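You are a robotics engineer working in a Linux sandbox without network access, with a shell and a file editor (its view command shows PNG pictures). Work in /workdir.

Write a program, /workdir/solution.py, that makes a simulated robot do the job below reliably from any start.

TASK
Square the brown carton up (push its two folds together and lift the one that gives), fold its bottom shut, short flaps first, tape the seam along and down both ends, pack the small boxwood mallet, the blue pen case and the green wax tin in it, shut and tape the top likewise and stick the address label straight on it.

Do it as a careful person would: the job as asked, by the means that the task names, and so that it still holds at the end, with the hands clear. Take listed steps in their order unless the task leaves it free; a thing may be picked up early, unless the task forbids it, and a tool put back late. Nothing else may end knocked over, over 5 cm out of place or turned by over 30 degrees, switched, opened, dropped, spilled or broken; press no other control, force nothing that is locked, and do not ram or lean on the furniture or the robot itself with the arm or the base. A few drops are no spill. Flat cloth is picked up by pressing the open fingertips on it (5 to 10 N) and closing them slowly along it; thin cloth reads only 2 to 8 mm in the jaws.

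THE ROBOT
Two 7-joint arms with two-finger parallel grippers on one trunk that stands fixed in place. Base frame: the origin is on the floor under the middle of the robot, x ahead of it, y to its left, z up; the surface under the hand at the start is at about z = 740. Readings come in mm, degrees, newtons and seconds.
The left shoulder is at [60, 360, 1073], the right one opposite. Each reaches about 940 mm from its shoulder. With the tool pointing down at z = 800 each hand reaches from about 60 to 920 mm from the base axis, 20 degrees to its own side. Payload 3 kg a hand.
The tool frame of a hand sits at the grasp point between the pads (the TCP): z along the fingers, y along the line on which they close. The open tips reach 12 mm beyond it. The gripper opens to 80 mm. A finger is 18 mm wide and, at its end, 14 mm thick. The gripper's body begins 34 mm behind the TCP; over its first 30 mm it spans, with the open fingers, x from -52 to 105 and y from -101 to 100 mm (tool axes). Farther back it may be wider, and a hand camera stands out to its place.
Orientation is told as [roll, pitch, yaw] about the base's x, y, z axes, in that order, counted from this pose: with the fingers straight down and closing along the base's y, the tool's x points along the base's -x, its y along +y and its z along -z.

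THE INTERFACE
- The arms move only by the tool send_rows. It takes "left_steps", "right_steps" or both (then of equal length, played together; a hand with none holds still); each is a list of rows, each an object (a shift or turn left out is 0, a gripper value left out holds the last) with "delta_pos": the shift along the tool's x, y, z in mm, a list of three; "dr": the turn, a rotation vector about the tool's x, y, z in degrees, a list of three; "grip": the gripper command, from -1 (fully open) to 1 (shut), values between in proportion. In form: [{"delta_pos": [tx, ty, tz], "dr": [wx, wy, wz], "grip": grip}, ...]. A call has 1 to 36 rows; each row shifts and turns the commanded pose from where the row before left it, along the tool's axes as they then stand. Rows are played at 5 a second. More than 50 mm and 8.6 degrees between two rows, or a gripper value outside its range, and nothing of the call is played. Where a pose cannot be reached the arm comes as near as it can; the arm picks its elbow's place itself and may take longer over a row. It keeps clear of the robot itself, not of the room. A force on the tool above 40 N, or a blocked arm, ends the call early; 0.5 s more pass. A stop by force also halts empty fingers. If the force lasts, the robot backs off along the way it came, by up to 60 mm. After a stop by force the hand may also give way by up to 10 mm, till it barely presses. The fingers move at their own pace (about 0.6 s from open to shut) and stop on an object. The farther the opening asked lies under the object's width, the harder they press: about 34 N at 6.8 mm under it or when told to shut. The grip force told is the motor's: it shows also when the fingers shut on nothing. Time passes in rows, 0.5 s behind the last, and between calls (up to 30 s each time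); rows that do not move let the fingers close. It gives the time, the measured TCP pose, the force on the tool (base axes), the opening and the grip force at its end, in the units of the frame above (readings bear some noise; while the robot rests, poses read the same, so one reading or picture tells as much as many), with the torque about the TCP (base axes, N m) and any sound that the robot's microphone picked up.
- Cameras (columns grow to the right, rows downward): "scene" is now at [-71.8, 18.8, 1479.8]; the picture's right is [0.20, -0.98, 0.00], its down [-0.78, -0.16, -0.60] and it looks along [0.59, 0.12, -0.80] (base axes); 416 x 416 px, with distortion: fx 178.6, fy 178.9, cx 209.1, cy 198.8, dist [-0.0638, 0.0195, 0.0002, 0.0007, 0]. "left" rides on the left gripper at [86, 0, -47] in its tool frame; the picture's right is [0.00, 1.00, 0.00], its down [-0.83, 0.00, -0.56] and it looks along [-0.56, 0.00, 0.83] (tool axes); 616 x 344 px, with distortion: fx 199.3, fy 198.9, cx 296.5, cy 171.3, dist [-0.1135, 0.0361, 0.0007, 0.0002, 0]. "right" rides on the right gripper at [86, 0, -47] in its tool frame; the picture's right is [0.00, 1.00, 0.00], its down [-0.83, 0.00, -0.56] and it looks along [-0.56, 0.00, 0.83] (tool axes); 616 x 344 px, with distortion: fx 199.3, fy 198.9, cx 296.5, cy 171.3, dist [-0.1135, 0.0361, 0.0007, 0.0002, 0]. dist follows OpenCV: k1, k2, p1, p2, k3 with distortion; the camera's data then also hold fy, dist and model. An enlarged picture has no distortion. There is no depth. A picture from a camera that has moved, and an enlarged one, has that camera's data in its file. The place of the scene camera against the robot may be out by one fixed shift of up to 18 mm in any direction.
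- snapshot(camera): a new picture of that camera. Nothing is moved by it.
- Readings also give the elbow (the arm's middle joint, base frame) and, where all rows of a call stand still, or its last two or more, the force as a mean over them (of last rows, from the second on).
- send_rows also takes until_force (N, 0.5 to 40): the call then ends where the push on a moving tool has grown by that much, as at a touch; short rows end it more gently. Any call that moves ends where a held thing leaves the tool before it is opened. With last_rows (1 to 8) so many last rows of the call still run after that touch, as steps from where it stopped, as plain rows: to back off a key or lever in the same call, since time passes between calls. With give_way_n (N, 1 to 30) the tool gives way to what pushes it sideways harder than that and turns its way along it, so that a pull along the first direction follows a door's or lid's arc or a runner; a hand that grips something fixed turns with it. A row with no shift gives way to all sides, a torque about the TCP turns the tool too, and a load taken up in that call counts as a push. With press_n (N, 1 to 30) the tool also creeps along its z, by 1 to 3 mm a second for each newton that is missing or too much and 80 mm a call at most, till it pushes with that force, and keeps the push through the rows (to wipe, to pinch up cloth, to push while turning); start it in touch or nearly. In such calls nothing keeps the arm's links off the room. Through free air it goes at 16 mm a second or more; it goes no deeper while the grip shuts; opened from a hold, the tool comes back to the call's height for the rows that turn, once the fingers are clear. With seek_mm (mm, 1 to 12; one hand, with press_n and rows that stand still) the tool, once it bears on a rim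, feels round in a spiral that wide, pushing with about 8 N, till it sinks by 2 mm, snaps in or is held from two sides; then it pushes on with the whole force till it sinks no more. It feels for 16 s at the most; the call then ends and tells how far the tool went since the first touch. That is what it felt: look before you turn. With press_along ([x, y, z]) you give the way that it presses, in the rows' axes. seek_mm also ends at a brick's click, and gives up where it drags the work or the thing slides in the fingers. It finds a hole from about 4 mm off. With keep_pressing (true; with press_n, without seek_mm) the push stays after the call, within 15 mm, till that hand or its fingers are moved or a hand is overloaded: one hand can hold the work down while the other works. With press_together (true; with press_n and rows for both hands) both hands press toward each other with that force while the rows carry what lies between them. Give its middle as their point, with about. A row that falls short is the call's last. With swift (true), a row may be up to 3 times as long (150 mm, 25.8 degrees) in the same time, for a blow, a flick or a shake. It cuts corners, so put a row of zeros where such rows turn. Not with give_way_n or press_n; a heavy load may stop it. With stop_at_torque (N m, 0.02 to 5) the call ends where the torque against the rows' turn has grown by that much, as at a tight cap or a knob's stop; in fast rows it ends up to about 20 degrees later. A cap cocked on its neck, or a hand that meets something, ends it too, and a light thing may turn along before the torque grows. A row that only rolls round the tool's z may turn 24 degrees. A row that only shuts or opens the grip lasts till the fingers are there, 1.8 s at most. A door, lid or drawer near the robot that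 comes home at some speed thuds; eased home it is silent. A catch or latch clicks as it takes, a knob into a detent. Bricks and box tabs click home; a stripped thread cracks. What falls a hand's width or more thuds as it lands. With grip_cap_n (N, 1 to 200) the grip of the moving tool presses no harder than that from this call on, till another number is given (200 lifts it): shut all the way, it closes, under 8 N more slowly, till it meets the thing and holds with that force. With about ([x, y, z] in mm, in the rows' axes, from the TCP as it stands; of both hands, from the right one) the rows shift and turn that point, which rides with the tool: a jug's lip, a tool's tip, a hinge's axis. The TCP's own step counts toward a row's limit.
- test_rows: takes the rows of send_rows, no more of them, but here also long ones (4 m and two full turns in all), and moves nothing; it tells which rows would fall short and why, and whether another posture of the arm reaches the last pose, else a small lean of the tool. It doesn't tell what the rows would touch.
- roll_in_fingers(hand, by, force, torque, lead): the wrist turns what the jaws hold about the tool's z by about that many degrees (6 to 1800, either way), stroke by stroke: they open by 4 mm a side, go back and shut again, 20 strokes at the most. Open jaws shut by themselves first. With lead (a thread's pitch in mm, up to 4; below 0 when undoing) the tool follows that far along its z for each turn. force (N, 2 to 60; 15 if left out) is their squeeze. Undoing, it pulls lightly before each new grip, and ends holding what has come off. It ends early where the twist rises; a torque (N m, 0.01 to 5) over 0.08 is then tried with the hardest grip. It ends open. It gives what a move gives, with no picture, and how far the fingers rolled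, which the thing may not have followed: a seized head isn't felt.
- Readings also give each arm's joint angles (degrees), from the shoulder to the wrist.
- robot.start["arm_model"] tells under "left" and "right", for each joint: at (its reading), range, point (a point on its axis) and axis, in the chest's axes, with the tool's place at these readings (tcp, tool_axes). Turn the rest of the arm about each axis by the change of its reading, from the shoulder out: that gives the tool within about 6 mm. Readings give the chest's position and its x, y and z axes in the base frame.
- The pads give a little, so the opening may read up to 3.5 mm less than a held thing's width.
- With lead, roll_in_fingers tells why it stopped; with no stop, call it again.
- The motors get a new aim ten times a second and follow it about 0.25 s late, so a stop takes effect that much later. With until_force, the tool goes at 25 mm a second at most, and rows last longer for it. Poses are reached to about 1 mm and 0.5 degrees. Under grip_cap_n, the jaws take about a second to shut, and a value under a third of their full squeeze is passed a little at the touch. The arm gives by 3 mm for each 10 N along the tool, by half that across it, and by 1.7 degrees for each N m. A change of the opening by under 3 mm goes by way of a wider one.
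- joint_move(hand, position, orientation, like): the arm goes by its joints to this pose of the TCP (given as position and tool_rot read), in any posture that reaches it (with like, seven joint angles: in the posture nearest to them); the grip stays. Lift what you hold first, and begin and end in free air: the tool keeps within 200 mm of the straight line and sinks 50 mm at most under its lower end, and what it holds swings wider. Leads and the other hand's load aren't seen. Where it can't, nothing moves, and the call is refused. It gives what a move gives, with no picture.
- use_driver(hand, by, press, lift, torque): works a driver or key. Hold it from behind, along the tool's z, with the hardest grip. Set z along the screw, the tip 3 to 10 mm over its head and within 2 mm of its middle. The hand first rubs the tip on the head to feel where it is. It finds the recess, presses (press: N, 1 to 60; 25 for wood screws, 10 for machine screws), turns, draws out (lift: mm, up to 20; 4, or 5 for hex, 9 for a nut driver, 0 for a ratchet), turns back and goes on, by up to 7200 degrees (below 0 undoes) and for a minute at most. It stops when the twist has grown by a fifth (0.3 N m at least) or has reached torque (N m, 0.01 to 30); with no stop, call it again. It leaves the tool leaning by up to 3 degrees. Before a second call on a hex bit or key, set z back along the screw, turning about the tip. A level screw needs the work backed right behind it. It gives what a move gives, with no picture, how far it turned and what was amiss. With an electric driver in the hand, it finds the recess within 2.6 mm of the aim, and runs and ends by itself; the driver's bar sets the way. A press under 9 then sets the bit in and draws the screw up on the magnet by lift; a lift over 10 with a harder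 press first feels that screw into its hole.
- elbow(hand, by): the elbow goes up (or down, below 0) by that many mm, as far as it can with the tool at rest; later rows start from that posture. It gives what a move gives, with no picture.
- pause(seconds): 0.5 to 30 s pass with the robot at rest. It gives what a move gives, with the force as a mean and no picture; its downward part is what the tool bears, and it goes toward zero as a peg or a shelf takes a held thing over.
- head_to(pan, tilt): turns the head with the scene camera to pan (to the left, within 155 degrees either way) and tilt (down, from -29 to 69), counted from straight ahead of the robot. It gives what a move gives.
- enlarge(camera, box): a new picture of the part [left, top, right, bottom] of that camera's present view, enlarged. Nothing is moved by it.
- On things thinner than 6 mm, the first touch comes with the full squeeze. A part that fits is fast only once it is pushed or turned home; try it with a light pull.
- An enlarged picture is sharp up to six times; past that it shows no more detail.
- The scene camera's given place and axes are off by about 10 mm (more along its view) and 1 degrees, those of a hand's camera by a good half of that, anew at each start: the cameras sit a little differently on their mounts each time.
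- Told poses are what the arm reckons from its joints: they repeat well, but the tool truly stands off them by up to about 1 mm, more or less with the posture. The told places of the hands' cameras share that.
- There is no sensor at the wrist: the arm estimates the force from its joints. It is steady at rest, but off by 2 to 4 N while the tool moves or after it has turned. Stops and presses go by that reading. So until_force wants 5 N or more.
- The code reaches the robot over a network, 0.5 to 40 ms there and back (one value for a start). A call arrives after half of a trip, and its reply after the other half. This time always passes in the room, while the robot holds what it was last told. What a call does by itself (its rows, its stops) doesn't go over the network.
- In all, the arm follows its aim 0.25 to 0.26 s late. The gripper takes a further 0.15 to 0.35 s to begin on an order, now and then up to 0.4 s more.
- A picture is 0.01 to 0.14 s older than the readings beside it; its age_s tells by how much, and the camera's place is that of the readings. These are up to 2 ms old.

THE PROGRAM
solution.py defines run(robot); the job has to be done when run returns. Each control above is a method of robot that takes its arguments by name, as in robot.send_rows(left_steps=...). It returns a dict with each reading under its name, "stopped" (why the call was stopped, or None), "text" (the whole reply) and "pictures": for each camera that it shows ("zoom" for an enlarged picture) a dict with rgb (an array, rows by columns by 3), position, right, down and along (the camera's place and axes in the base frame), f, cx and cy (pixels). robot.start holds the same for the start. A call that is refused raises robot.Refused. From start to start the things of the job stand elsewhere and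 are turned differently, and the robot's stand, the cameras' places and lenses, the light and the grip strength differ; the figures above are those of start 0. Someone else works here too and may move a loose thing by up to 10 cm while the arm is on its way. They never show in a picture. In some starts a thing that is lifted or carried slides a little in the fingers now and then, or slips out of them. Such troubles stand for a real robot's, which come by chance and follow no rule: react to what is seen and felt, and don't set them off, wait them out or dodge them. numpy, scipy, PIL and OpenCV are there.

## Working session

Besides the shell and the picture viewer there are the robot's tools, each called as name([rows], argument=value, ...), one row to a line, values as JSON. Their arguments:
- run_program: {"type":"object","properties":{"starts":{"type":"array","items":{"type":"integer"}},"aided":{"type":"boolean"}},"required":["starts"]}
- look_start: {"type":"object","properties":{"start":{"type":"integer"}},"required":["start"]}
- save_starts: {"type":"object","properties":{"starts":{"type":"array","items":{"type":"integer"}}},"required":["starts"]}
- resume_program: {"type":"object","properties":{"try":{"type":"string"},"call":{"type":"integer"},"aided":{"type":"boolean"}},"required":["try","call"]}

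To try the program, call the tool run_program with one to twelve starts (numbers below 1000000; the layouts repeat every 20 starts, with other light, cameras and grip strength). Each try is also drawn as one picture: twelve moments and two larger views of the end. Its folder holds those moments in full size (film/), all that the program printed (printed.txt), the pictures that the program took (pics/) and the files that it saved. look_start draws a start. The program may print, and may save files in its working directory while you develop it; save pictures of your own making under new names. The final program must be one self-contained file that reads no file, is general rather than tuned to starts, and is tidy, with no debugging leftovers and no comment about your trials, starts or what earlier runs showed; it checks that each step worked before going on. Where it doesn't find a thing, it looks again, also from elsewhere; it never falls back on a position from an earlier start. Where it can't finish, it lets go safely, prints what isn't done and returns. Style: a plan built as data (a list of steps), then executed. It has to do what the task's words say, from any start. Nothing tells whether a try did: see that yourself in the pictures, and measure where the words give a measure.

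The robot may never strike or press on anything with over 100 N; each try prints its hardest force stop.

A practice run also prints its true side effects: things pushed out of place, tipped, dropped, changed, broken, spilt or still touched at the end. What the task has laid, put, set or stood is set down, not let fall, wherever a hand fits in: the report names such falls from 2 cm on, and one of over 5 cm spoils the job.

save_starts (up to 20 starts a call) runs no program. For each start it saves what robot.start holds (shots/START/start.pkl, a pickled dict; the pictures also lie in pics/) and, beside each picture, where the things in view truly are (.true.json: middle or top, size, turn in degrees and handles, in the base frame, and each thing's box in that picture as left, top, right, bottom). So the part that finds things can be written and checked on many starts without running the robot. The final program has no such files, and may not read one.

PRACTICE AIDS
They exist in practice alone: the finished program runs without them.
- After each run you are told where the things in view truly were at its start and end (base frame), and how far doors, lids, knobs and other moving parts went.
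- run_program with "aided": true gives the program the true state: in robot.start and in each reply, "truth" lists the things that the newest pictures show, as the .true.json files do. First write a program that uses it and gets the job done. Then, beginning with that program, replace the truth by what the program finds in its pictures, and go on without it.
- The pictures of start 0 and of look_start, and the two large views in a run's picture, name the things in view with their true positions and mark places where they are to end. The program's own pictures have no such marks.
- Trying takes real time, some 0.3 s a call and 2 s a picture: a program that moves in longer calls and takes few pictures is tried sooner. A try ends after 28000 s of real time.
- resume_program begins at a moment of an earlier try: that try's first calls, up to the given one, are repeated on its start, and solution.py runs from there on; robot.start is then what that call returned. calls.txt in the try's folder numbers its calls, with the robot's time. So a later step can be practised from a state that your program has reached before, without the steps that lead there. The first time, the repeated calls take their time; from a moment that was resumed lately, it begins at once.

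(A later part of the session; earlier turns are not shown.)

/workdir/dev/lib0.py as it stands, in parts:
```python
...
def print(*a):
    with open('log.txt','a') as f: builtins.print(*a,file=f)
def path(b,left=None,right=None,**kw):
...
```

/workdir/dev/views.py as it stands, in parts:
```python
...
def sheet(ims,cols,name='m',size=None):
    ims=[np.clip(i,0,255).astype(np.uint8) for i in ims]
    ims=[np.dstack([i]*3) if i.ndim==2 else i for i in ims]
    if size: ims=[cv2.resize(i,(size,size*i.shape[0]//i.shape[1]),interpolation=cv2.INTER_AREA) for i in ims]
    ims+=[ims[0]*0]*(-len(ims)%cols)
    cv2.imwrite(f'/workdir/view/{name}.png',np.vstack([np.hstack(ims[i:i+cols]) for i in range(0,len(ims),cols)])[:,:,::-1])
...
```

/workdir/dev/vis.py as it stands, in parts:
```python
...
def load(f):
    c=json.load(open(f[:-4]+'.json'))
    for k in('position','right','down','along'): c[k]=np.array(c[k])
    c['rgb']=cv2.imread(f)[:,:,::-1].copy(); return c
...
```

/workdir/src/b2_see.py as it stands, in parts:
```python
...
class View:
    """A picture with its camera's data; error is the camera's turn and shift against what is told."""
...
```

run_program(starts=[0,1,2,3,5,7,8,9], aided=true)

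```text
start 0: the program ran to its end; ended at 873 s after 437 calls; force stops 0; side effects: small boxwood mallet was let fall 2 cm into its place; picture: runs/059_start0/film.png
truly, at the start (base frame, mm): brown carton middle [410.0, -5.0, 742.0], turned -90.0 degrees; small boxwood mallet middle [299.0, 252.0, 765.0], turned 0.0 degrees; brown carton inside top [365.0, -5.0, 828.0], turned -90.0 degrees; blue pen case middle [463.0, 255.0, 752.0], turned -88.0 degrees; green wax tin middle [385.0, 210.0, 752.0], turned -90.0 degrees; address label middle [570.0, 235.0, 815.0], turned -90.0 degrees; brown carton left wall middle [410.0, 30.0, 749.0], turned to 2.0 degrees (shut 90.0, open 0.0); brown carton left bottom flap middle [320.0, 30.0, 749.0], turned to 0.0 degrees (shut 90.0, open 0.0); brown carton left top flap middle [500.0, 30.0, 749.0], turned to 0.0 degrees (shut 90.0, open 0.0); brown carton front bottom flap middle [316.0, -5.0, 742.0], turned to 0.0 degrees (shut 90.0, open 0.0); brown carton front top flap middle [504.0, -5.0, 742.0], turned to 0.0 degrees (shut 90.0, open 0.0); brown carton back wall middle [410.0, -175.0, 752.0], turned to 178.0 degrees (shut 90.0, open 0.0); label feeder middle [596.0, 235.0, 777.0], turned -90.0 degrees; brown carton back bottom flap middle [316.0, -175.0, 752.0], turned to 0.0 degrees (shut 90.0, open 0.0); brown carton back top flap middle [504.0, -175.0, 752.0], turned to 0.0 degrees (shut 90.0, open 0.0)
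truly, at the end (base frame, mm): brown carton middle [509.0, 57.0, 792.0], turned 8.0 degrees; address label middle [516.0, 14.0, 845.0], turned -82.0 degrees; blue tape gun middle [420.0, -416.0, 769.0], turned 11.0 degrees; label feeder middle [596.0, 235.0, 777.0], turned -90.0 degrees; brown carton back top flap middle [528.0, -72.0, 843.0], turned to 89.9 degrees (shut 90.0, open 0.0); brown carton back wall middle [534.0, -115.0, 792.0], turned to 90.1 degrees (shut 90.0, open 0.0); brown carton left top flap middle [444.0, -40.0, 839.0], turned to 89.9 degrees (shut 90.0, open 0.0); brown carton front top flap middle [515.0, 15.0, 843.0], turned to 90.2 degrees (shut 90.0, open 0.0); brown carton left wall middle [401.0, -46.0, 792.0], turned to 89.9 degrees (shut 90.0, open 0.0)
truly, parts that move: brown carton left wall turns from 90 (shut) to 0 (open) degrees: 2 at the start, 2 to 135 on the way, 89.9 at the end; brown carton left bottom flap turns from 90 (shut) to 0 (open) degrees: 0 at the start, 0 to 110.2 on the way, 89.7 at the end; brown carton left top flap turns from 90 (shut) to 0 (open) degrees: 0 at the start, 0 to 106.6 on the way, 89.9 at the end; brown carton front bottom flap turns from 90 (shut) to 0 (open) degrees: 0 at the start, -49.7 to 90.3 on the way, 90 at the end; brown carton front top flap turns from 90 (shut) to 0 (open) degrees: 0 at the start, -49.5 to 90.3 on the way, 90.2 at the end; brown carton back wall turns from 90 (shut) to 0 (open) degrees: 178 at the start, 45 to 178 on the way, 90.1 at the end; brown carton back bottom flap turns from 90 (shut) to 0 (open) degrees: 0 at the start, -50.3 to 90.3 on the way, 90 at the end; brown carton back top flap turns from 90 (shut) to 0 (open) degrees: 0 at the start, -49.7 to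 90.3 on the way, 89.9 at the end

start 1: the program ran to its end; ended at 427 s after 217 calls; force stops 0; side effects: none; picture: runs/059_start1/film.png
truly, at the start (base frame, mm): brown carton middle [558.0, -3.0, 742.0], turned -95.0 degrees; small boxwood mallet middle [490.0, 254.0, 765.0], turned -1.0 degrees; brown carton inside top [514.0, 1.0, 828.0], turned -95.0 degrees; blue pen case middle [696.0, 211.0, 752.0], turned -95.0 degrees; green wax tin middle [611.0, 173.0, 752.0], turned -71.0 degrees; address label middle [826.0, 132.0, 815.0], turned -80.0 degrees; brown carton back wall middle [543.0, -173.0, 752.0], turned to 178.0 degrees (shut 90.0, open 0.0); brown carton back bottom flap middle [450.0, -164.0, 752.0], turned to 0.0 degrees (shut 90.0, open 0.0); brown carton back top flap middle [637.0, -181.0, 752.0], turned to 0.0 degrees (shut 90.0, open 0.0); brown carton front bottom flap middle [465.0, 5.0, 742.0], turned to 0.0 degrees (shut 90.0, open 0.0); brown carton left wall middle [561.0, 32.0, 749.0], turned to 2.0 degrees (shut 90.0, open 0.0); brown carton left bottom flap middle [472.0, 40.0, 749.0], turned to 0.0 degrees (shut 90.0, open 0.0); brown carton front top flap middle [652.0, -12.0, 742.0], turned to 0.0 degrees (shut 90.0, open 0.0); brown carton left top flap middle [651.0, 24.0, 749.0], turned to 0.0 degrees (shut 90.0, open 0.0); blue tape gun middle [710.0, -427.0, 769.0], turned 10.0 degrees
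truly, at the end (base frame, mm): brown carton middle [553.0, 149.0, 876.0], turned -175.0 degrees; small boxwood mallet middle [482.0, 295.0, 765.0], turned -1.0 degrees; brown carton inside top [560.0, 62.0, 921.0], turned -175.0 degrees; blue pen case middle [704.0, 291.0, 752.0], turned -95.0 degrees; green wax tin middle [611.0, 271.0, 752.0], turned -72.0 degrees; address label middle [826.0, 132.0, 815.0], turned -80.0 degrees; brown carton back bottom flap middle [564.0, 19.0, 927.0], turned to 90.2 degrees (shut 90.0, open 0.0); brown carton left bottom flap middle [639.0, 69.0, 923.0], turned to 90.0 degrees (shut 90.0, open 0.0); brown carton front bottom flap middle [556.0, 106.0, 927.0], turned to 90.3 degrees (shut 90.0, open 0.0); brown carton right bottom flap middle [482.0, 55.0, 923.0], turned to 90.0 degrees (shut 90.0, open 0.0); brown carton back wall middle [568.0, -24.0, 876.0], turned to 90.1 degrees (shut 90.0, open 0.0); brown carton left wall middle [682.0, 73.0, 876.0], turned to 89.9 degrees (shut 90.0, open 0.0); brown carton right wall middle [439.0, 51.0, 876.0], turned to 89.9 degrees (shut 90.0, open 0.0); brown carton left top flap middle [682.0, 73.0, 787.0], turned to 0.0 degrees (shut 90.0, open 0.0); brown carton back top flap middle [568.0, -25.0, 783.0], turned to -0.7 degrees (shut 90.0, open 0.0); brown carton front top flap middle [553.0, 148.0, 783.0], turned to 1.5 degrees (shut 90.0, open 0.0)
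truly, parts that move: brown carton back wall turns from 90 (shut) to 0 (open) degrees: 178 at the start, 45 to 178 on the way, 90.1 at the end; brown carton back bottom flap turns from 90 (shut) to 0 (open) degrees: 0 at the start, -49.4 to 90.3 on the way, 90.2 at the end; brown carton back top flap turns from 90 (shut) to 0 (open) degrees: 0 at the start, -0.7 to 1.2 on the way, -0.7 at the end; brown carton front bottom flap turns from 90 (shut) to 0 (open) degrees: 0 at the start, -49.7 to 90.3 on the way, 90.3 at the end; brown carton left wall turns from 90 (shut) to 0 (open) degrees: 2 at the start, 2 to 135 on the way, 89.9 at the end; brown carton left bottom flap turns from 90 (shut) to 0 (open) degrees: 0 at the start, 0 to 107.4 on the way, 90 at the end; brown carton front top flap turns from 90 (shut) to 0 (open) degrees: 0 at the start, 0 to 3.5 on the way, 1.5 at the end; brown carton left top flap turns from 90 (shut) to 0 (open) degrees: 0 at the start, 0 to 0 on the way, 0 at the end

start 2: the program ran to its end; ended at 651 s after 328 calls; force stops 1, the hardest at 57 N; side effects: order box is still touched; order box front top is still touched; order mallet was dropped, not set down; picture: runs/059_start2/film.png
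truly, at the start (base frame, mm): brown carton middle [374.0, 96.0, 742.0], turned -85.0 degrees; small boxwood mallet middle [290.0, 345.0, 765.0], turned -12.0 degrees; brown carton inside top [329.0, 93.0, 828.0], turned -85.0 degrees; blue pen case middle [497.0, 493.0, 752.0], turned -22.0 degrees; green wax tin middle [430.0, 313.0, 752.0], turned -117.0 degrees; address label middle [549.0, 287.0, 815.0], turned -105.0 degrees; brown carton back top flap middle [481.0, -65.0, 752.0], turned to 0.0 degrees (shut 90.0, open 0.0); brown carton front top flap middle [467.0, 104.0, 742.0], turned to 0.0 degrees (shut 90.0, open 0.0); brown carton left top flap middle [460.0, 139.0, 749.0], turned to 0.0 degrees (shut 90.0, open 0.0); leaflet middle [800.0, -191.0, 873.0], turned -85.0 degrees; label feeder middle [574.0, 280.0, 777.0], turned -105.0 degrees; brown carton back wall middle [387.0, -73.0, 752.0], turned to 178.0 degrees (shut 90.0, open 0.0); brown carton left wall middle [371.0, 131.0, 749.0], turned to 2.0 degrees (shut 90.0, open 0.0)
truly, at the end (base frame, mm): brown carton middle [531.0, 46.0, 791.0], turned 1.0 degrees; small boxwood mallet middle [652.0, 101.0, 765.0], turned 108.0 degrees; blue pen case middle [548.0, -37.0, 769.0], turned -88.0 degrees; green wax tin middle [544.0, -45.0, 794.0], turned 156.0 degrees; address label middle [549.0, 287.0, 815.0], turned -105.0 degrees; brown carton front top flap middle [530.0, 91.0, 820.0], turned to -111.2 degrees (shut 90.0, open 0.0); brown carton right wall middle [655.0, -37.0, 805.0], turned to 89.9 degrees (shut 90.0, open 0.0); brown carton front bottom flap middle [532.0, -4.0, 748.0], turned to 90.0 degrees (shut 90.0, open 0.0); brown carton right bottom flap middle [612.0,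 -45.0, 758.0], turned to 89.7 degrees (shut 90.0, open 0.0); brown carton right top flap middle [656.0, -23.0, 893.0], turned to -1.5 degrees (shut 90.0, open 0.0); brown carton left bottom flap middle [455.0, -49.0, 758.0], turned to 89.7 degrees (shut 90.0, open 0.0); label feeder middle [574.0, 280.0, 777.0], turned -105.0 degrees; brown carton back wall middle [535.0, -125.0, 818.0], turned to 90.1 degrees (shut 90.0, open 0.0); brown carton left wall middle [411.0, -43.0, 805.0], turned to 89.9 degrees (shut 90.0, open 0.0); brown carton back top flap middle [536.0, -146.0, 901.0], turned to -48.8 degrees (shut 90.0, open 0.0); brown carton left top flap middle [411.0, -29.0, 894.0], turned to 0.0 degrees (shut 90.0, open 0.0)
truly, parts that move: brown carton back top flap turns from 90 (shut) to 0 (open) degrees: 0 at the start, -49.6 to 7.1 on the way, -48.8 at the end; brown carton front top flap turns from 90 (shut) to 0 (open) degrees: 0 at the start, -111.2 to 7.5 on the way, -111.2 at the end; brown carton left top flap turns from 90 (shut) to 0 (open) degrees: 0 at the start, 0 to 0 on the way, 0 at the end; brown carton back wall turns from 90 (shut) to 0 (open) degrees: 178 at the start, 45 to 178 on the way, 90.1 at the end; brown carton left wall turns from 90 (shut) to 0 (open) degrees: 2 at the start, 2 to 135 on the way, 89.9 at the end; brown carton back bottom flap turns from 90 (shut) to 0 (open) degrees: 0 at the start, -49.7 to 90.3 on the way, 90 at the end; brown carton left bottom flap turns from 90 (shut) to 0 (open) degrees: 0 at the start, 0 to 109.5 on the way, 89.7 at the end; brown carton front bottom flap turns from 90 (shut) to 0 (open) degrees: 0 at the start, -50 to 90.3 on the way, 90 at the end
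Trouble in 'pack the mallet': it is no longer where it was seen

start 3: the program ran to its end; ended at 99 s after 61 calls; force stops 1, the hardest at 40 N; side effects: none; picture: runs/059_start3/film.png
truly, at the start (base frame, mm): brown carton middle [399.0, 3.0, 742.0], turned -65.0 degrees; small boxwood mallet middle [374.0, 316.0, 765.0], turned 25.0 degrees; brown carton inside top [359.0, -16.0, 828.0], turned -65.0 degrees; blue pen case middle [525.0, 264.0, 752.0], turned 113.0 degrees; green wax tin middle [652.0, 94.0, 752.0], turned -110.0 degrees; address label middle [645.0, 288.0, 815.0], turned -107.0 degrees; label feeder middle [670.0, 280.0, 777.0], turned -107.0 degrees; brown carton left wall middle [385.0, 35.0, 749.0], turned to 2.0 degrees (shut 90.0, open 0.0); brown carton back wall middle [470.0, -151.0, 752.0], turned to 178.0 degrees (shut 90.0, open 0.0); brown carton left bottom flap middle [303.0, -2.0, 749.0], turned to 0.0 degrees (shut 90.0, open 0.0); brown carton front bottom flap middle [314.0, -36.0, 742.0], turned to 0.0 degrees (shut 90.0, open 0.0); brown carton back bottom flap middle [384.0, -190.0, 752.0], turned to 0.0 degrees (shut 90.0, open 0.0); brown carton left top flap middle [466.0, 72.0, 749.0], turned to 0.0 degrees (shut 90.0, open 0.0); brown carton front top flap middle [484.0, 42.0, 742.0], turned to 0.0 degrees (shut 90.0, open 0.0); brown carton back top flap middle [555.0, -112.0, 752.0], turned to 0.0 degrees (shut 90.0, open 0.0)
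truly, at the end (base frame, mm): brown carton middle [399.0, 3.0, 742.0], turned -65.0 degrees; small boxwood mallet middle [374.0, 316.0, 765.0], turned 25.0 degrees; brown carton inside top [359.0, -16.0, 828.0], turned -65.0 degrees; blue pen case middle [517.0, 301.0, 752.0], turned 111.0 degrees; green wax tin middle [555.0, 395.0, 752.0], turned -110.0 degrees; address label middle [645.0, 288.0, 815.0], turned -107.0 degrees; label feeder middle [670.0, 280.0, 777.0], turned -107.0 degrees; brown carton left top flap middle [466.0, 72.0, 749.0], turned to 0.0 degrees (shut 90.0, open 0.0); brown carton front top flap middle [484.0, 42.0, 742.0], turned to 0.0 degrees (shut 90.0, open 0.0); brown carton left wall middle [385.0, 35.0, 749.0], turned to 2.0 degrees (shut 90.0, open 0.0); brown carton left bottom flap middle [303.0, -2.0, 749.0], turned to 0.0 degrees (shut 90.0, open 0.0); blue tape gun middle [554.0, -400.0, 769.0], turned 20.0 degrees; brown carton back bottom flap middle [384.0, -190.0, 752.0], turned to 0.0 degrees (shut 90.0, open 0.0); brown carton front bottom flap middle [314.0, -36.0, 742.0], turned to 0.0 degrees (shut 90.0, open 0.0); brown carton back wall middle [470.0, -151.0, 752.0], turned to 178.0 degrees (shut 90.0, open 0.0); brown carton back top flap middle [555.0, -112.0, 752.0], turned to 0.0 degrees (shut 90.0, open 0.0)
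truly, parts that move: brown carton left wall turns from 90 (shut) to 0 (open) degrees: 2 at the start, 2 to 2 on the way, 2 at the end; brown carton back wall turns from 90 (shut) to 0 (open) degrees: 178 at the start, 178 to 178 on the way, 178 at the end; brown carton left bottom flap turns from 90 (shut) to 0 (open) degrees: 0 at the start, 0 to 0 on the way, 0 at the end; brown carton front bottom flap turns from 90 (shut) to 0 (open) degrees: 0 at the start, 0 to 0 on the way, 0 at the end; brown carton back bottom flap turns from 90 (shut) to 0 (open) degrees: 0 at the start, 0 to 0 on the way, 0 at the end; brown carton left top flap turns from 90 (shut) to 0 (open) degrees: 0 at the start, 0 to 0 on the way, 0 at the end; brown carton front top flap turns from 90 (shut) to 0 (open) degrees: 0 at the start, 0 to 0 on the way, 0 at the end; brown carton back top flap turns from 90 (shut) to 0 (open) degrees: 0 at the start, 0 to 0 on the way, 0 at the end

start 5: the program ran to its end; ended at 847 s after 427 calls; force stops 0; side effects: none; picture: runs/059_start5/film.png
truly, at the start (base frame, mm): brown carton middle [561.0, -48.0, 742.0], turned -106.0 degrees; small boxwood mallet middle [375.0, 287.0, 765.0], turned 3.0 degrees; brown carton inside top [519.0, -35.0, 828.0], turned -106.0 degrees; blue pen case middle [613.0, 202.0, 752.0], turned 44.0 degrees; green wax tin middle [481.0, 262.0, 752.0], turned 55.0 degrees; address label middle [742.0, 199.0, 815.0], turned -77.0 degrees; brown carton front bottom flap middle [471.0, -21.0, 742.0], turned to 0.0 degrees (shut 90.0, open 0.0); brown carton left bottom flap middle [485.0, 11.0, 749.0], turned to 0.0 degrees (shut 90.0, open 0.0); brown carton back bottom flap middle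 [423.0, -184.0, 752.0], turned to 0.0 degrees (shut 90.0, open 0.0); label feeder middle [767.0, 204.0, 777.0], turned -77.0 degrees; brown carton left wall middle [571.0, -14.0, 749.0], turned to 2.0 degrees (shut 90.0, open 0.0); brown carton back wall middle [513.0, -211.0, 752.0], turned to 178.0 degrees (shut 90.0, open 0.0); brown carton left top flap middle [658.0, -39.0, 749.0], turned to 0.0 degrees (shut 90.0, open 0.0); brown carton front top flap middle [651.0, -74.0, 742.0], turned to 0.0 degrees (shut 90.0, open 0.0); brown carton back top flap middle [603.0, -237.0, 752.0], turned to 0.0 degrees (shut 90.0, open 0.0)
truly, at the end (base frame, mm): brown carton middle [556.0, 80.0, 792.0], turned 0.0 degrees; address label middle [557.0, 36.0, 845.0], turned -90.0 degrees; blue tape gun middle [546.0, -445.0, 769.0], turned 21.0 degrees; brown carton back top flap middle [557.0, -51.0, 843.0], turned to 89.9 degrees (shut 90.0, open 0.0); brown carton back wall middle [558.0, -94.0, 792.0], turned to 90.2 degrees (shut 90.0, open 0.0); brown carton front top flap middle [557.0, 37.0, 843.0], turned to 90.2 degrees (shut 90.0, open 0.0); brown carton left top flap middle [478.0, -7.0, 839.0], turned to 89.9 degrees (shut 90.0, open 0.0)
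truly, parts that move: brown carton front bottom flap turns from 90 (shut) to 0 (open) degrees: 0 at the start, -49.9 to 90.3 on the way, 90 at the end; brown carton left bottom flap turns from 90 (shut) to 0 (open) degrees: 0 at the start, 0 to 107.7 on the way, 89.7 at the end; brown carton back bottom flap turns from 90 (shut) to 0 (open) degrees: 0 at the start, -49.9 to 90.3 on the way, 90 at the end; brown carton left wall turns from 90 (shut) to 0 (open) degrees: 2 at the start, 2 to 135 on the way, 89.8 at the end; brown carton back wall turns from 90 (shut) to 0 (open) degrees: 178 at the start, 45 to 178 on the way, 90.2 at the end; brown carton left top flap turns from 90 (shut) to 0 (open) degrees: 0 at the start, 0 to 107.1 on the way, 89.9 at the end; brown carton front top flap turns from 90 (shut) to 0 (open) degrees: 0 at the start, -49.9 to 90.3 on the way, 90.2 at the end; brown carton back top flap turns from 90 (shut) to 0 (open) degrees: 0 at the start, -50.8 to 90.3 on the way, 89.9 at the end
Trouble in 'make room': it is no longer where it was seen

start 7: the program ran to its end; ended at 72 s after 58 calls; force stops 0; side effects: green wax tin was let fall 4 cm into its place; picture: runs/059_start7/film.png
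truly, at the start (base frame, mm): brown carton middle [377.0, 20.0, 742.0], turned -73.0 degrees; small boxwood mallet middle [348.0, 286.0, 765.0], turned 3.0 degrees; brown carton inside top [335.0, 7.0, 828.0], turned -73.0 degrees; blue pen case middle [566.0, 340.0, 752.0], turned -82.0 degrees; green wax tin middle [541.0, 202.0, 752.0], turned 66.0 degrees; address label middle [682.0, 224.0, 815.0], turned -101.0 degrees; brown carton back wall middle [426.0, -142.0, 752.0], turned to 178.0 degrees (shut 90.0, open 0.0); brown carton back top flap middle [516.0, -115.0, 752.0], turned to 0.0 degrees (shut 90.0, open 0.0); brown carton back bottom flap middle [337.0, -169.0, 752.0], turned to 0.0 degrees (shut 90.0, open 0.0); brown carton left wall middle [367.0, 54.0, 749.0], turned to 2.0 degrees (shut 90.0, open 0.0); brown carton front top flap middle [467.0, 48.0, 742.0], turned to 0.0 degrees (shut 90.0, open 0.0); brown carton front bottom flap middle [287.0, -7.0, 742.0], turned to 0.0 degrees (shut 90.0, open 0.0); brown carton left top flap middle [453.0, 80.0, 749.0], turned to 0.0 degrees (shut 90.0, open 0.0); brown carton left bottom flap middle [281.0, 28.0, 749.0], turned to 0.0 degrees (shut 90.0, open 0.0); blue tape gun middle [512.0, -326.0, 769.0], turned 17.0 degrees; label feeder middle [707.0, 219.0, 777.0], turned -101.0 degrees
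truly, at the end (base frame, mm): small boxwood mallet middle [350.0, 365.0, 765.0], turned 3.0 degrees; brown carton inside top [335.0, 7.0, 828.0], turned -73.0 degrees; blue pen case middle [566.0, 340.0, 752.0], turned -82.0 degrees; green wax tin middle [544.0, 165.0, 752.0], turned 65.0 degrees; address label middle [682.0, 224.0, 815.0], turned -101.0 degrees; brown carton left top flap middle [453.0, 80.0, 749.0], turned to 0.0 degrees (shut 90.0, open 0.0); brown carton front top flap middle [467.0, 48.0, 742.0], turned to 0.0 degrees (shut 90.0, open 0.0); label feeder middle [707.0, 219.0, 777.0], turned -101.0 degrees; brown carton left wall middle [367.0, 54.0, 749.0], turned to 2.0 degrees (shut 90.0, open 0.0); brown carton left bottom flap middle [281.0, 28.0, 749.0], turned to 0.0 degrees (shut 90.0, open 0.0); brown carton back top flap middle [516.0, -115.0, 752.0], turned to 0.0 degrees (shut 90.0, open 0.0); brown carton front bottom flap middle [287.0, -7.0, 742.0], turned to 0.0 degrees (shut 90.0, open 0.0); brown carton back wall middle [426.0, -142.0, 752.0], turned to 178.0 degrees (shut 90.0, open 0.0); blue tape gun middle [512.0, -326.0, 769.0], turned 17.0 degrees; brown carton back bottom flap middle [337.0, -169.0, 752.0], turned to 0.0 degrees (shut 90.0, open 0.0)
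truly, parts that move: brown carton back wall turns from 90 (shut) to 0 (open) degrees: 178 at the start, 178 to 178 on the way, 178 at the end; brown carton back top flap turns from 90 (shut) to 0 (open) degrees: 0 at the start, 0 to 0 on the way, 0 at the end; brown carton back bottom flap turns from 90 (shut) to 0 (open) degrees: 0 at the start, 0 to 0 on the way, 0 at the end; brown carton left wall turns from 90 (shut) to 0 (open) degrees: 2 at the start, 2 to 2 on the way, 2 at the end; brown carton front top flap turns from 90 (shut) to 0 (open) degrees: 0 at the start, 0 to 0 on the way, 0 at the end; brown carton front bottom flap turns from 90 (shut) to 0 (open) degrees: 0 at the start, 0 to 0 on the way, 0 at the end; brown carton left top flap turns from 90 (shut) to 0 (open) degrees: 0 at the start, 0 to 0 on the way, 0 at the end; brown carton left bottom flap turns from 90 (shut) to 0 (open) degrees: 0 at the start, 0 to 0 on the way, 0 at the end

start 8: the program ran to its end; ended at 881 s after 435 calls; force stops 0; side effects: small boxwood mallet was let fall 2 cm into its place; picture: runs/059_start8/film.png
truly, at the start (base frame, mm): small boxwood mallet middle [289.0, 274.0, 765.0], turned -11.0 degrees; brown carton inside top [406.0, 73.0, 828.0], turned -114.0 degrees; blue pen case middle [469.0, 288.0, 752.0], turned -85.0 degrees; green wax tin middle [395.0, 316.0, 752.0], turned 95.0 degrees; address label middle [612.0, 317.0, 815.0], turned -120.0 degrees; brown carton back wall middle [378.0, -100.0, 752.0], turned to 178.0 degrees (shut 90.0, open 0.0); brown carton back top flap middle [464.0, -138.0, 752.0], turned to 0.0 degrees (shut 90.0, open 0.0); brown carton back bottom flap middle [292.0, -62.0, 752.0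], turned to 0.0 degrees (shut 90.0, open 0.0); brown carton left wall middle [461.0, 87.0, 749.0], turned to 2.0 degrees (shut 90.0, open 0.0); brown carton front top flap middle [533.0, 17.0, 742.0], turned to 0.0 degrees (shut 90.0, open 0.0); brown carton front bottom flap middle [361.0, 93.0, 742.0], turned to 0.0 degrees (shut 90.0, open 0.0); brown carton left top flap middle [543.0, 51.0, 749.0], turned to 0.0 degrees (shut 90.0, open 0.0); brown carton left bottom flap middle [379.0, 124.0, 749.0], turned to 0.0 degrees (shut 90.0, open 0.0); label feeder middle [635.0, 304.0, 777.0], turned -120.0 degrees
truly, at the end (base frame, mm): brown carton middle [474.0, 149.0, 792.0], turned 0.0 degrees; address label middle [477.0, 104.0, 845.0], turned -90.0 degrees; blue tape gun middle [422.0, -345.0, 769.0], turned 25.0 degrees; brown carton front top flap middle [474.0, 106.0, 843.0], turned to 90.2 degrees (shut 90.0, open 0.0); brown carton left top flap middle [395.0, 62.0, 839.0], turned to 89.9 degrees (shut 90.0, open 0.0); label feeder middle [635.0, 304.0, 777.0], turned -120.0 degrees; brown carton right top flap middle [553.0, 62.0, 839.0], turned to 89.9 degrees (shut 90.0, open 0.0); leaflet middle [725.0, -233.0, 873.0], turned -96.0 degrees; brown carton back top flap middle [474.0, 19.0, 843.0], turned to 89.9 degrees (shut 90.0, open 0.0); brown carton left wall middle [352.0, 62.0, 792.0], turned to 89.8 degrees (shut 90.0, open 0.0)
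truly, parts that move: brown carton back wall turns from 90 (shut) to 0 (open) degrees: 178 at the start, 45 to 178 on the way, 90.2 at the end; brown carton back top flap turns from 90 (shut) to 0 (open) degrees: 0 at the start, -49.7 to 90.3 on the way, 89.9 at the end; brown carton back bottom flap turns from 90 (shut) to 0 (open) degrees: 0 at the start, -50.5 to 90.3 on the way, 90 at the end; brown carton left wall turns from 90 (shut) to 0 (open) degrees: 2 at the start, 2 to 135 on the way, 89.8 at the end; brown carton front top flap turns from 90 (shut) to 0 (open) degrees: 0 at the start, -49.7 to 90.3 on the way, 90.2 at the end; brown carton front bottom flap turns from 90 (shut) to 0 (open) degrees: 0 at the start, -50.1 to 90.3 on the way, 90 at the end; brown carton left top flap turns from 90 (shut) to 0 (open) degrees: 0 at the start, 0 to 106.4 on the way, 89.9 at the end; brown carton left bottom flap turns from 90 (shut) to 0 (open) degrees: 0 at the start, 0 to 106.3 on the way, 89.7 at the end

start 9: the program ran to its end; ended at 231 s after 119 calls; force stops 0; side effects: none; picture: runs/059_start9/film.png
truly, at the start (base frame, mm): brown carton middle [556.0, -30.0, 742.0], turned -75.0 degrees; small boxwood mallet middle [493.0, 267.0, 765.0], turned 9.0 degrees; brown carton inside top [513.0, -42.0, 828.0], turned -75.0 degrees; blue pen case middle [651.0, 303.0, 752.0], turned -86.0 degrees; green wax tin middle [608.0, 169.0, 752.0], turned 84.0 degrees; address label middle [751.0, 279.0, 815.0], turned -61.0 degrees; brown carton left bottom flap middle [460.0, -20.0, 749.0], turned to 0.0 degrees (shut 90.0, open 0.0); brown carton front bottom flap middle [465.0, -55.0, 742.0], turned to 0.0 degrees (shut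 90.0, open 0.0); brown carton left wall middle [547.0, 4.0, 749.0], turned to 2.0 degrees (shut 90.0, open 0.0); brown carton back bottom flap middle [510.0, -219.0, 752.0], turned to 0.0 degrees (shut 90.0, open 0.0); brown carton back wall middle [600.0, -194.0, 752.0], turned to 178.0 degrees (shut 90.0, open 0.0); brown carton left top flap middle [633.0, 27.0, 749.0], turned to 0.0 degrees (shut 90.0, open 0.0); brown carton front top flap middle [646.0, -6.0, 742.0], turned to 0.0 degrees (shut 90.0, open 0.0); brown carton back top flap middle [691.0, -170.0, 752.0], turned to 0.0 degrees (shut 90.0, open 0.0)
truly, at the end (base frame, mm): brown carton middle [565.0, 80.0, 876.0], turned -179.0 degrees; small boxwood mallet middle [493.0, 267.0, 765.0], turned 9.0 degrees; brown carton inside top [566.0, -7.0, 921.0], turned -179.0 degrees; blue pen case middle [661.0, 441.0, 752.0], turned -86.0 degrees; green wax tin middle [588.0, 390.0, 752.0], turned 84.0 degrees; address label middle [751.0, 279.0, 815.0], turned -61.0 degrees; brown carton back bottom flap middle [562.0, -94.0, 970.0], turned to 0.0 degrees (shut 90.0, open 0.0); brown carton back wall middle [562.0, -94.0, 876.0], turned to 91.8 degrees (shut 90.0, open 0.0); brown carton left bottom flap middle [685.0, -6.0, 966.0], turned to 0.0 degrees (shut 90.0, open 0.0); brown carton right bottom flap middle [442.0, -8.0, 966.0], turned to -0.0 degrees (shut 90.0, open 0.0); brown carton front bottom flap middle [565.0, 80.0, 970.0], turned to 0.2 degrees (shut 90.0, open 0.0); brown carton left wall middle [685.0, -6.0, 876.0], turned to 88.2 degrees (shut 90.0, open 0.0); brown carton right wall middle [442.0, -8.0, 876.0], turned to 88.2 degrees (shut 90.0, open 0.0); brown carton back top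 flap middle [562.0, -94.0, 783.0], turned to -0.0 degrees (shut 90.0, open 0.0); brown carton left top flap middle [685.0, -6.0, 787.0], turned to 0.0 degrees (shut 90.0, open 0.0); brown carton right top flap middle [442.0, -8.0, 787.0], turned to 0.1 degrees (shut 90.0, open 0.0)
truly, parts that move: brown carton left bottom flap turns from 90 (shut) to 0 (open) degrees: 0 at the start, 0 to 0 on the way, 0 at the end; brown carton front bottom flap turns from 90 (shut) to 0 (open) degrees: 0 at the start, 0 to 0.2 on the way, 0.2 at the end; brown carton left wall turns from 90 (shut) to 0 (open) degrees: 2 at the start, 2 to 135 on the way, 88.2 at the end; brown carton back bottom flap turns from 90 (shut) to 0 (open) degrees: 0 at the start, -1.9 to 0 on the way, 0 at the end; brown carton back wall turns from 90 (shut) to 0 (open) degrees: 178 at the start, 45 to 178 on the way, 91.8 at the end; brown carton left top flap turns from 90 (shut) to 0 (open) degrees: 0 at the start, 0 to 0 on the way, 0 at the end; brown carton front top flap turns from 90 (shut) to 0 (open) degrees: 0 at the start, 0 to 4.4 on the way, 1.1 at the end; brown carton back top flap turns from 90 (shut) to 0 (open) degrees: 0 at the start, 0 to 0 on the way, -0 at the end
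```

```bash
cd /workdir; dev/sum 059 | cut -c1-260; dev/sum 059 'SLID' | cut -c1-150; dev/sum 059 states | awk '{printf "%s %s%s %s | ",$1,$8,$9,$10}' | sed 's/[0-9]: ([^)]*) 0.00 | //g'
```

```text
0: ok t872
1: 217 put_gun_back t427 r[596,-292,1133] F[0,1,2] g0 C[553,149,876]y-175t90 bt:-1 ft:2 heard: thud / stopped in row 9 (right hand): the held thing left the tool; the commanded pose is now the measured one
1: FAIL tape the bottom Failed('stopped in row 9 (right hand): the held thing left the tool; the commanded pose is now the measured one') ['tape:1510', 'put_gun_back:839']
2: confirm taped card [39.1,-91.3,3.9] 0.55
2: FAIL pack the mallet Failed('it is no longer where it was seen') ['pack:1528', 'lay_in:1168', 'confirm:662']
2: 326 take t651 l[610,77,815] F[-2,3,5] g76 C[531,46,791]y1t81 ft:-111 stopped in row 4 (left hand): the force on the tool passed its limit at 57 N (the readings are from after the stop); the commanded pose is now the measured one
2: FAIL pack the mallet Failed('stopped in row 4 (left hand): the force on the tool passed its limit at 57 N (the readings are from after the stop); the commanded pose is now the measured one') ['pack:1523', 'make_ready:1457', 'carry
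3: 61 drag t98 l[510,315,776] F[1,1,1] g80 stopped in row 12 (left hand): the force on the tool passed its limit at 40 N (the readings are from after the stop); the commanded pose is now the measured one
3: FAIL make room Failed('stopped in row 12 (left hand): the force on the tool passed its limit at 40 N (the readings are from after the stop); the commanded pose is now the measured one') ['make_room:1464', 'make_ready:1457', 'drag:
5: confirm navy [1.9,62.9,0.6] 0.99
5: FAIL make room Failed('it is no longer where it was seen') ['make_room:1464', 'make_ready:1457', 'carry:1143', 'take:1127', 'come_to:1123', 'confirm:662']
7: 58 take t72 l[526,190,812] F[3,3,4] g0 SLID[-23,30,55] stopped in row 7 (left hand): the held thing left the tool; the commanded pose is now the measured one
7: FAIL make room Failed('stopped in row 7 (left hand): the held thing left the tool; the commanded pose is now the measured one') ['make_room:1464', 'make_ready:1457', 'carry:1143', 'take:1131']
8: ok t881
9: 119 stand_up t231 r[570,-94,1010] F[0,1,1] g30 C[565,80,876]y-179t90
9: FAIL stand the carton on its top Failed('the right hand fell 5 mm short') ['stand_carton_up:1490', 'stand_up:1060', 'grip:283']
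0: 407 take_label t807 l[509,236,899] F[0,0,0] g0 SLID[-29,-10,49]
0: 413 lay_label t816 l[474,8,888] F[0,1,0] g0 SLID[-25,24,42]
1: 38 take t39 l[514,284,819] F[0,1,-2] g22 SLID[-19,0,20]
1: 39 set_down t41 l[494,319,778] F[2,1,-1] g22 SLID[-23,-1,9]
2: 38 take t67 l[318,370,820] F[2,3,-2] g22 SLID[-20,0,21]
2: 39 set_down t68 l[301,389,779] F[0,2,2] g22 SLID[-24,0,10]
2: 40 set_down t70 l[300,389,769] F[0,2,1] g22 SLID[-25,0,7]
2: 296 take t581 l[315,392,819] F[1,0,-7] g22 rF[-4,-6,1] SLID[-20,0,20]
2: 297 pack t583 l[381,374,980] F[0,0,-6] g22 rF[-3,-6,0] SLID[-6,0,32]
5: 399 take_label t784 l[687,186,899] F[0,0,0] g0 SLID[-25,-9,43]
5: 405 lay_label t792 l[521,36,888] F[0,-1,1] g0 SLID[-22,23,37]
7: 58 take t72 l[526,190,812] F[3,3,4] g0 SLID[-23,30,55] stopped in row 7 (left hand): the held thing left the tool; the commanded pose is now the me
8: 408 take_label t816 l[561,348,900] F[-1,0,-5] g0 SLID[-39,-9,41]
8: 414 lay_label t825 l[436,104,890] F[0,-2,-3] g0 SLID[-33,25,36] C[474,149,792]y0t90
0: (45,87) -0.03 | 0: (45,87) -0.05 | 1: (45,87) -0.03 | 2: (45,87) -0.05 | 5: (45,87) -0.03 | 5: (45,87) -0.01 | 8: (45,87) -0.05 | 8: (45,87) -0.07 | 
```

View /workdir/runs/059_start5/film.png

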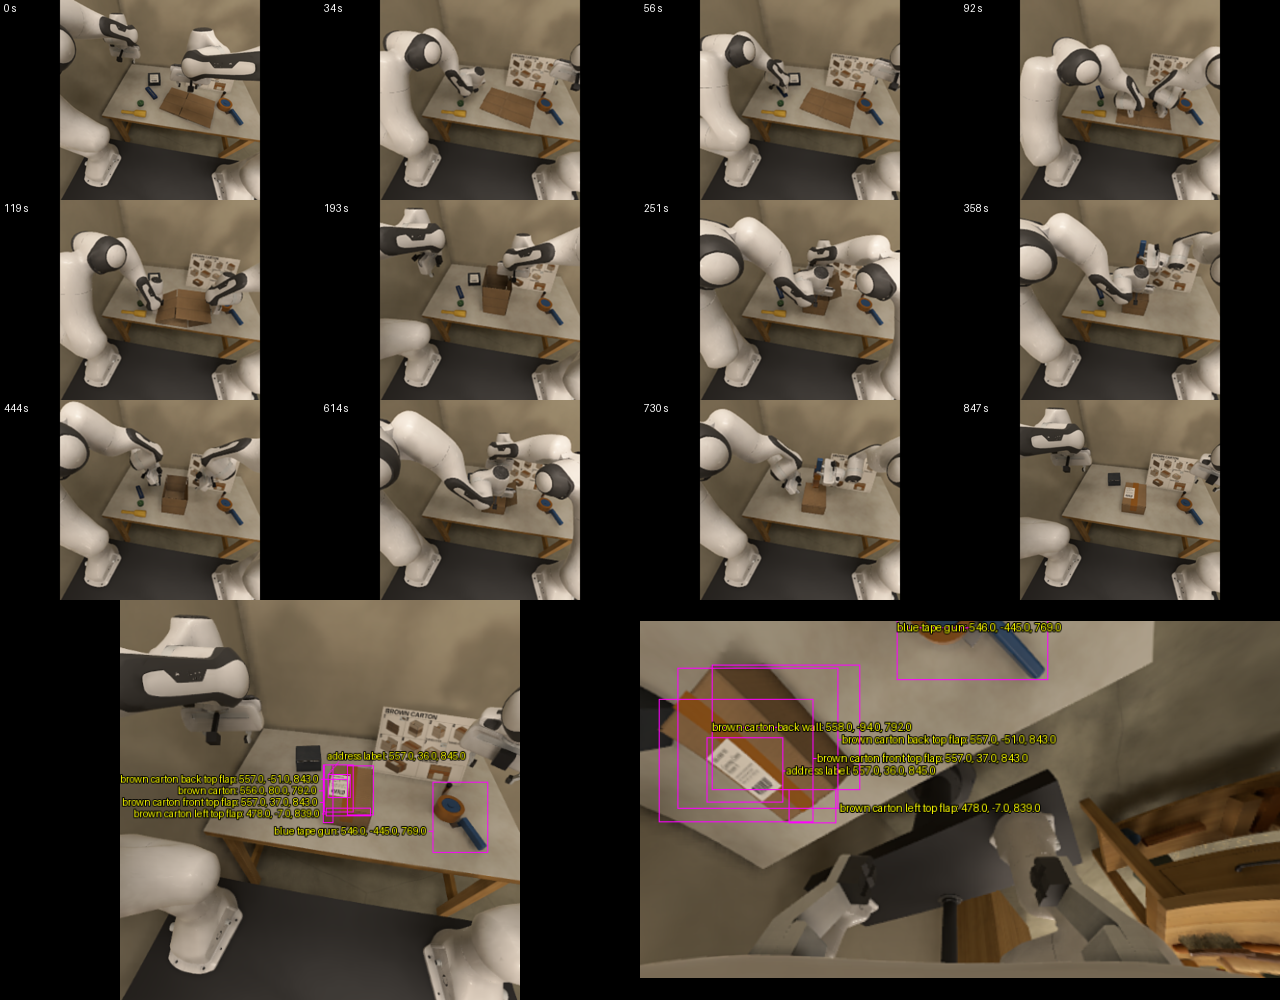

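```bash
cd /workdir && dev/sum 059 . 7 | tail -7 | cut -c1-140; dev/sum 059 . 3 | tail -6| cut -c1-140; dev/why 059 3 2 | cut -c1-200; dev/sum 059 . 9 | tail -4| cut -c1-120;  dev/sum 059 'seen box|confirm|gun' 1 | tail -16| cut -c1-120; dev/sum 059 . 1 | tail -18| cut -c1-130; for s in 0 1 2 3 5 7 8 9; do python3 -c "
import json;L=[json.loads(l) for l in open('runs/059_start$s/replies.jsonl')];print($s,[max(x.get(h+'_finger_force',0) for x in L) for h in('left','right')],end='; ')"; done
```

```text
7: 52 swing t64 l[480,152,1001] F[4,2,3] g80 q[12,-11,19,144,-23,42,-93]
7: 53 come_to t65 l[526,190,812] F[2,1,3] g80
7: confirm green [-1.1,-0.1,0.6] 0.83
7: 55 take t67 l[541,202,760] F[3,1,3] g80
7: 56 grasp t69 l[541,202,760] F[2,1,2] g54 IN[-3,0,7]
7: 58 take t72 l[526,190,812] F[3,3,4] g0 SLID[-23,30,55] stopped in row 7 (left hand): the held thing left the tool; the commanded pose is 
7: FAIL make room Failed('stopped in row 7 (left hand): the held thing left the tool; the commanded pose is now the measured one') ['make_ro
3: 57 feel t92 l[524,265,777] F[-1,0,-2] g80
3: 58 feel t93 l[524,265,777] F[-1,1,0] g80
3: 59 feel t95 l[524,265,776] F[-2,1,3] g80
3: 60 feel t96 l[524,265,776] F[-4,2,8] g79
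3: 61 drag t98 l[510,315,776] F[1,1,1] g80 stopped in row 12 (left hand): the force on the tool passed its limit at 40 N (the readings are f
3: FAIL make room Failed('stopped in row 12 (left hand): the force on the tool passed its limit at 40 N (the readings are from after the sto
60 send_ l[524,265,776][0,0,-157] q[25,24,-11,140,16,17,-157] e[251,287,1328] r[421,-350,1120][0,0,-16] q[15,-36,-11,145,-7,71,24] e[-54,-407,1376]
61 send_ l[510,315,776][0,0,-161] q[18,22,-9,144,15,14,-166] e[249,313,1335] r[421,-350,1120][0,0,-16] q[15,-36,-11,145,-7,71,24] e[-53,-407,1376]
9: 117 stand_up t228 r[570,-95,1014] F[1,0,-1] g3 C[568,78,881]y-180t89 ft:1
9: 118 stand_up t229 r[570,-94,1010] F[-3,0,9] g3 C[568,80,880]y-180t90
9: 119 stand_up t231 r[570,-94,1010] F[0,1,1] g30 C[565,80,876]y-179t90
9: FAIL stand the carton on its top Failed('the right hand fell 5 mm short') ['stand_carton_up:1490', 'stand_up:1060', '
1: seen box (569,-9,-0) 0.90 moved [-0.6,1.4,-0.2] err [-0.6,0.0,-0.2]
1: confirm taped card [-0.7,0.2,0.2] 0.69
1: seen box (568,-9,-1) 0.77 moved [-1.1,-0.4,-0.4] err [-1.7,-1.3,-0.5]
1: confirm taped card [-0.9,0.3,-0.0] 0.39
1: seen box (571,-8,-0) 0.80 moved [2.8,1.4,0.5] err [1.1,-0.9,-0.0]
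1: confirm taped card [0.4,0.1,0.0] 0.79
1: seen box (571,-4,-0) 0.84 moved [0.2,3.2,-0.2] err [2.3,0.2,-0.2]
1: seen gun (711,-428,10) 0.97 moved [0.0,-0.0,0.0] err ?
1: 176 take_gun t353 r[672,-453,826] F[0,1,0] g52
1: confirm blue [-2.6,-1.0,0.1] 0.64
1: 178 take_gun t355 r[672,-453,772] F[0,0,0] g52
1: 181 take_gun t358 r[671,-453,791] F[0,1,-4] g22
1: 182 take_gun t359 r[671,-453,1061] F[1,0,-5] g22
1: confirm taped card [0.7,0.1,0.1] 0.54
1: 217 put_gun_back t427 r[596,-292,1133] F[0,1,2] g0 C[553,149,876]y-175t90 bt:-1 ft:2 heard: thud / stopped in row 9 (
1: FAIL tape the bottom Failed('stopped in row 9 (right hand): the held thing left the tool; the commanded pose is now t
1: 200 feel_for_top t392 lF[0,1,14] r[658,-6,1122] F[0,2,1] g22
1: 201 feel_for_top t393 lF[0,1,14] r[658,-7,1122] F[1,2,1] g22
1: 202 run_tape t396 lF[1,0,14] r[606,-5,1124] F[1,2,9] g22 heard: rip, rip
1: 203 run_tape t397 l[490,-4,967] F[0,0,-1] g61 rF[0,2,9] C[569,82,876]y180t90
1: 204 run_tape t398 l[469,16,1017] F[0,0,-2] g61 rF[0,2,9]
1: 205 swing t403 l[522,117,1014] F[1,0,-2] g61 q[11,-4,9,136,50,46,-105] rF[-1,2,10]
1: 206 run_tape t404 l[591,72,958] F[1,2,0] g80 rF[-1,3,9]
1: 207 run_tape t406 l[591,57,944] F[-3,1,14] g80 rF[0,3,10]
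1: 208 run_tape t411 lF[-2,1,13] r[337,-4,1083] F[1,3,6] g22 heard: rip, rip, rip
1: 209 run_tape t414 lF[-2,0,14] r[316,-4,1067] F[0,2,-2] g22
1: 210 run_tape t415 lF[1,0,13] r[325,-5,1064] F[-5,3,-2] g22 heard: rip
1: 211 run_tape t418 lF[0,0,12] r[325,-4,1024] F[-4,2,-2] g22 heard: rip
1: 212 run_tape t420 lF[1,0,12] r[338,-4,1033] F[-4,2,-3] g23 C[570,82,876]y180t90 heard: snap
1: 213 run_tape t421 lF[1,1,12] r[340,-5,1049] F[1,3,-2] g22
1: 214 run_tape t422 l[592,57,996] F[0,0,-4] g80 r[340,-5,1169] F[0,3,-2] g22
1: 215 run_tape t424 r[532,-156,1191] F[-1,3,-1] g22
1: 217 put_gun_back t427 r[596,-292,1133] F[0,1,2] g0 C[553,149,876]y-175t90 bt:-1 ft:2 heard: thud / stopped in row 9 (right hand
1: FAIL tape the bottom Failed('stopped in row 9 (right hand): the held thing left the tool; the commanded pose is now the measure
0 [34.6, 34.7]; 1 [32.3, 32.4]; 2 [29.5, 29.8]; 3 [23.3, 0.2]; 5 [36.7, 36.9]; 7 [39.2, 0.2]; 8 [38.4, 38.5]; 9 [25.2, 25.5]; 
```

```bash
cd /workdir && ls runs/059_start1/film/; python3 - <<'E'
import json
L=[json.loads(l) for l in open('runs/059_start1/replies.jsonl')]
for i in range(211,217): print(i+1,[(t['name'][-6:],t['centre'],t['yaw']) for t in L[i].get('truth',[]) if t['name'] in('brown carton','blue tape gun')])
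import cv2
im=cv2.imread('runs/059_start1/film.png'); cv2.imwrite('view/a.png',im[400:,:])
E
```

```text
00_0s.png
01_18s.png
02_46s.png
03_68s.png
04_95s.png
05_117s.png
06_146s.png
07_197s.png
08_251s.png
09_303s.png
10_376s.png
11_427s.png
212 [('carton', [570.0, 82.0, 876.0], 180.0), ('pe gun', [379.0, -2.0, 1013.0], 0.0)]
213 [('carton', [570.0, 82.0, 876.0], 180.0), ('pe gun', [379.0, -2.0, 1023.0], 0.0)]
214 [('carton', [570.0, 82.0, 876.0], 180.0), ('pe gun', [378.0, -2.0, 1143.0], 0.0)]
215 [('carton', [570.0, 82.0, 876.0], 180.0), ('pe gun', [557.0, -154.0, 1152.0], -1.0)]
216 [('carton', [570.0, 82.0, 876.0], 180.0), ('pe gun', [557.0, -154.0, 1152.0], -1.0)]
217 [('carton', [553.0, 149.0, 876.0], -175.0)]
```

View /workdir/view/a.png

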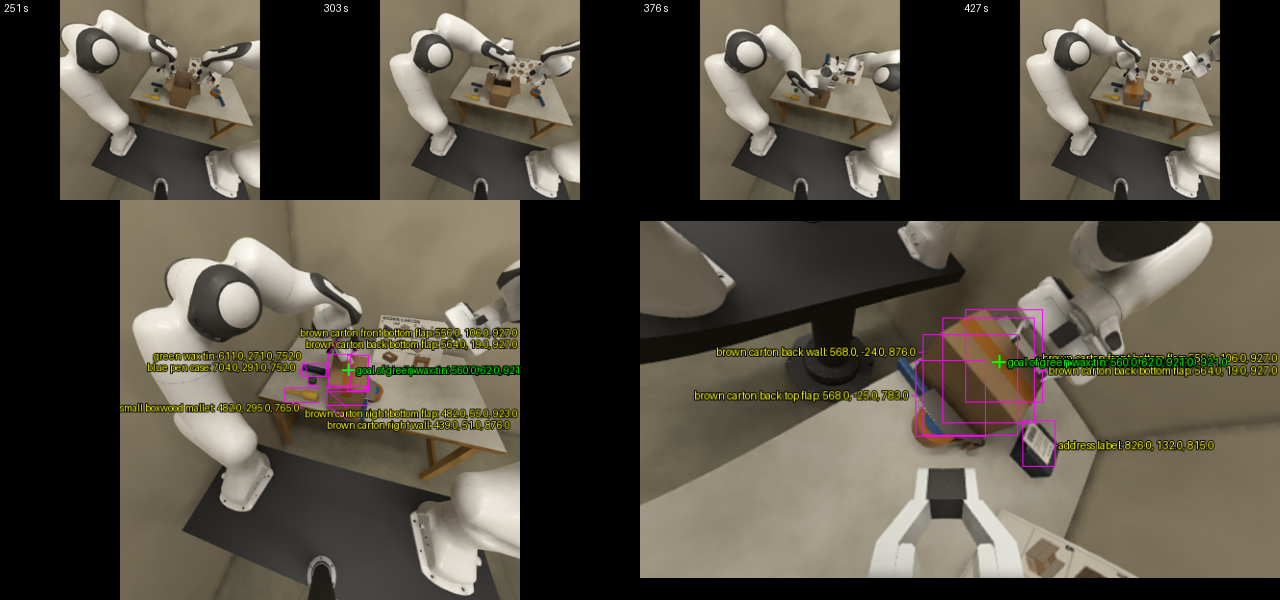

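```bash
cd /workdir
cat >> dev/views.py <<'E'
def hands(d):
    out=[]
    with open(d+'/hand.pkl','rb') as f:
        while True:
            try: out.append(pickle.load(f))
            except EOFError: return out
def hview(x): return View(x['picture'],np.r_[0,0,0,x['hands'][x['cam']][1]@x['eye'][0]],x['eye'][1])
E
python3 - <<'E'
import sys; sys.path.insert(0,'dev')
from views import *
H=hands('runs/059_start5'); g=lambda t:[x for x in H if x['tag']==t][0]['picture']['rgb']
sheet([g(t) for t in('gun0','gun2','take1 pen case','laid tin','laid mallet','label1')],3,'a',520)
E
```

```text
(no output)
```

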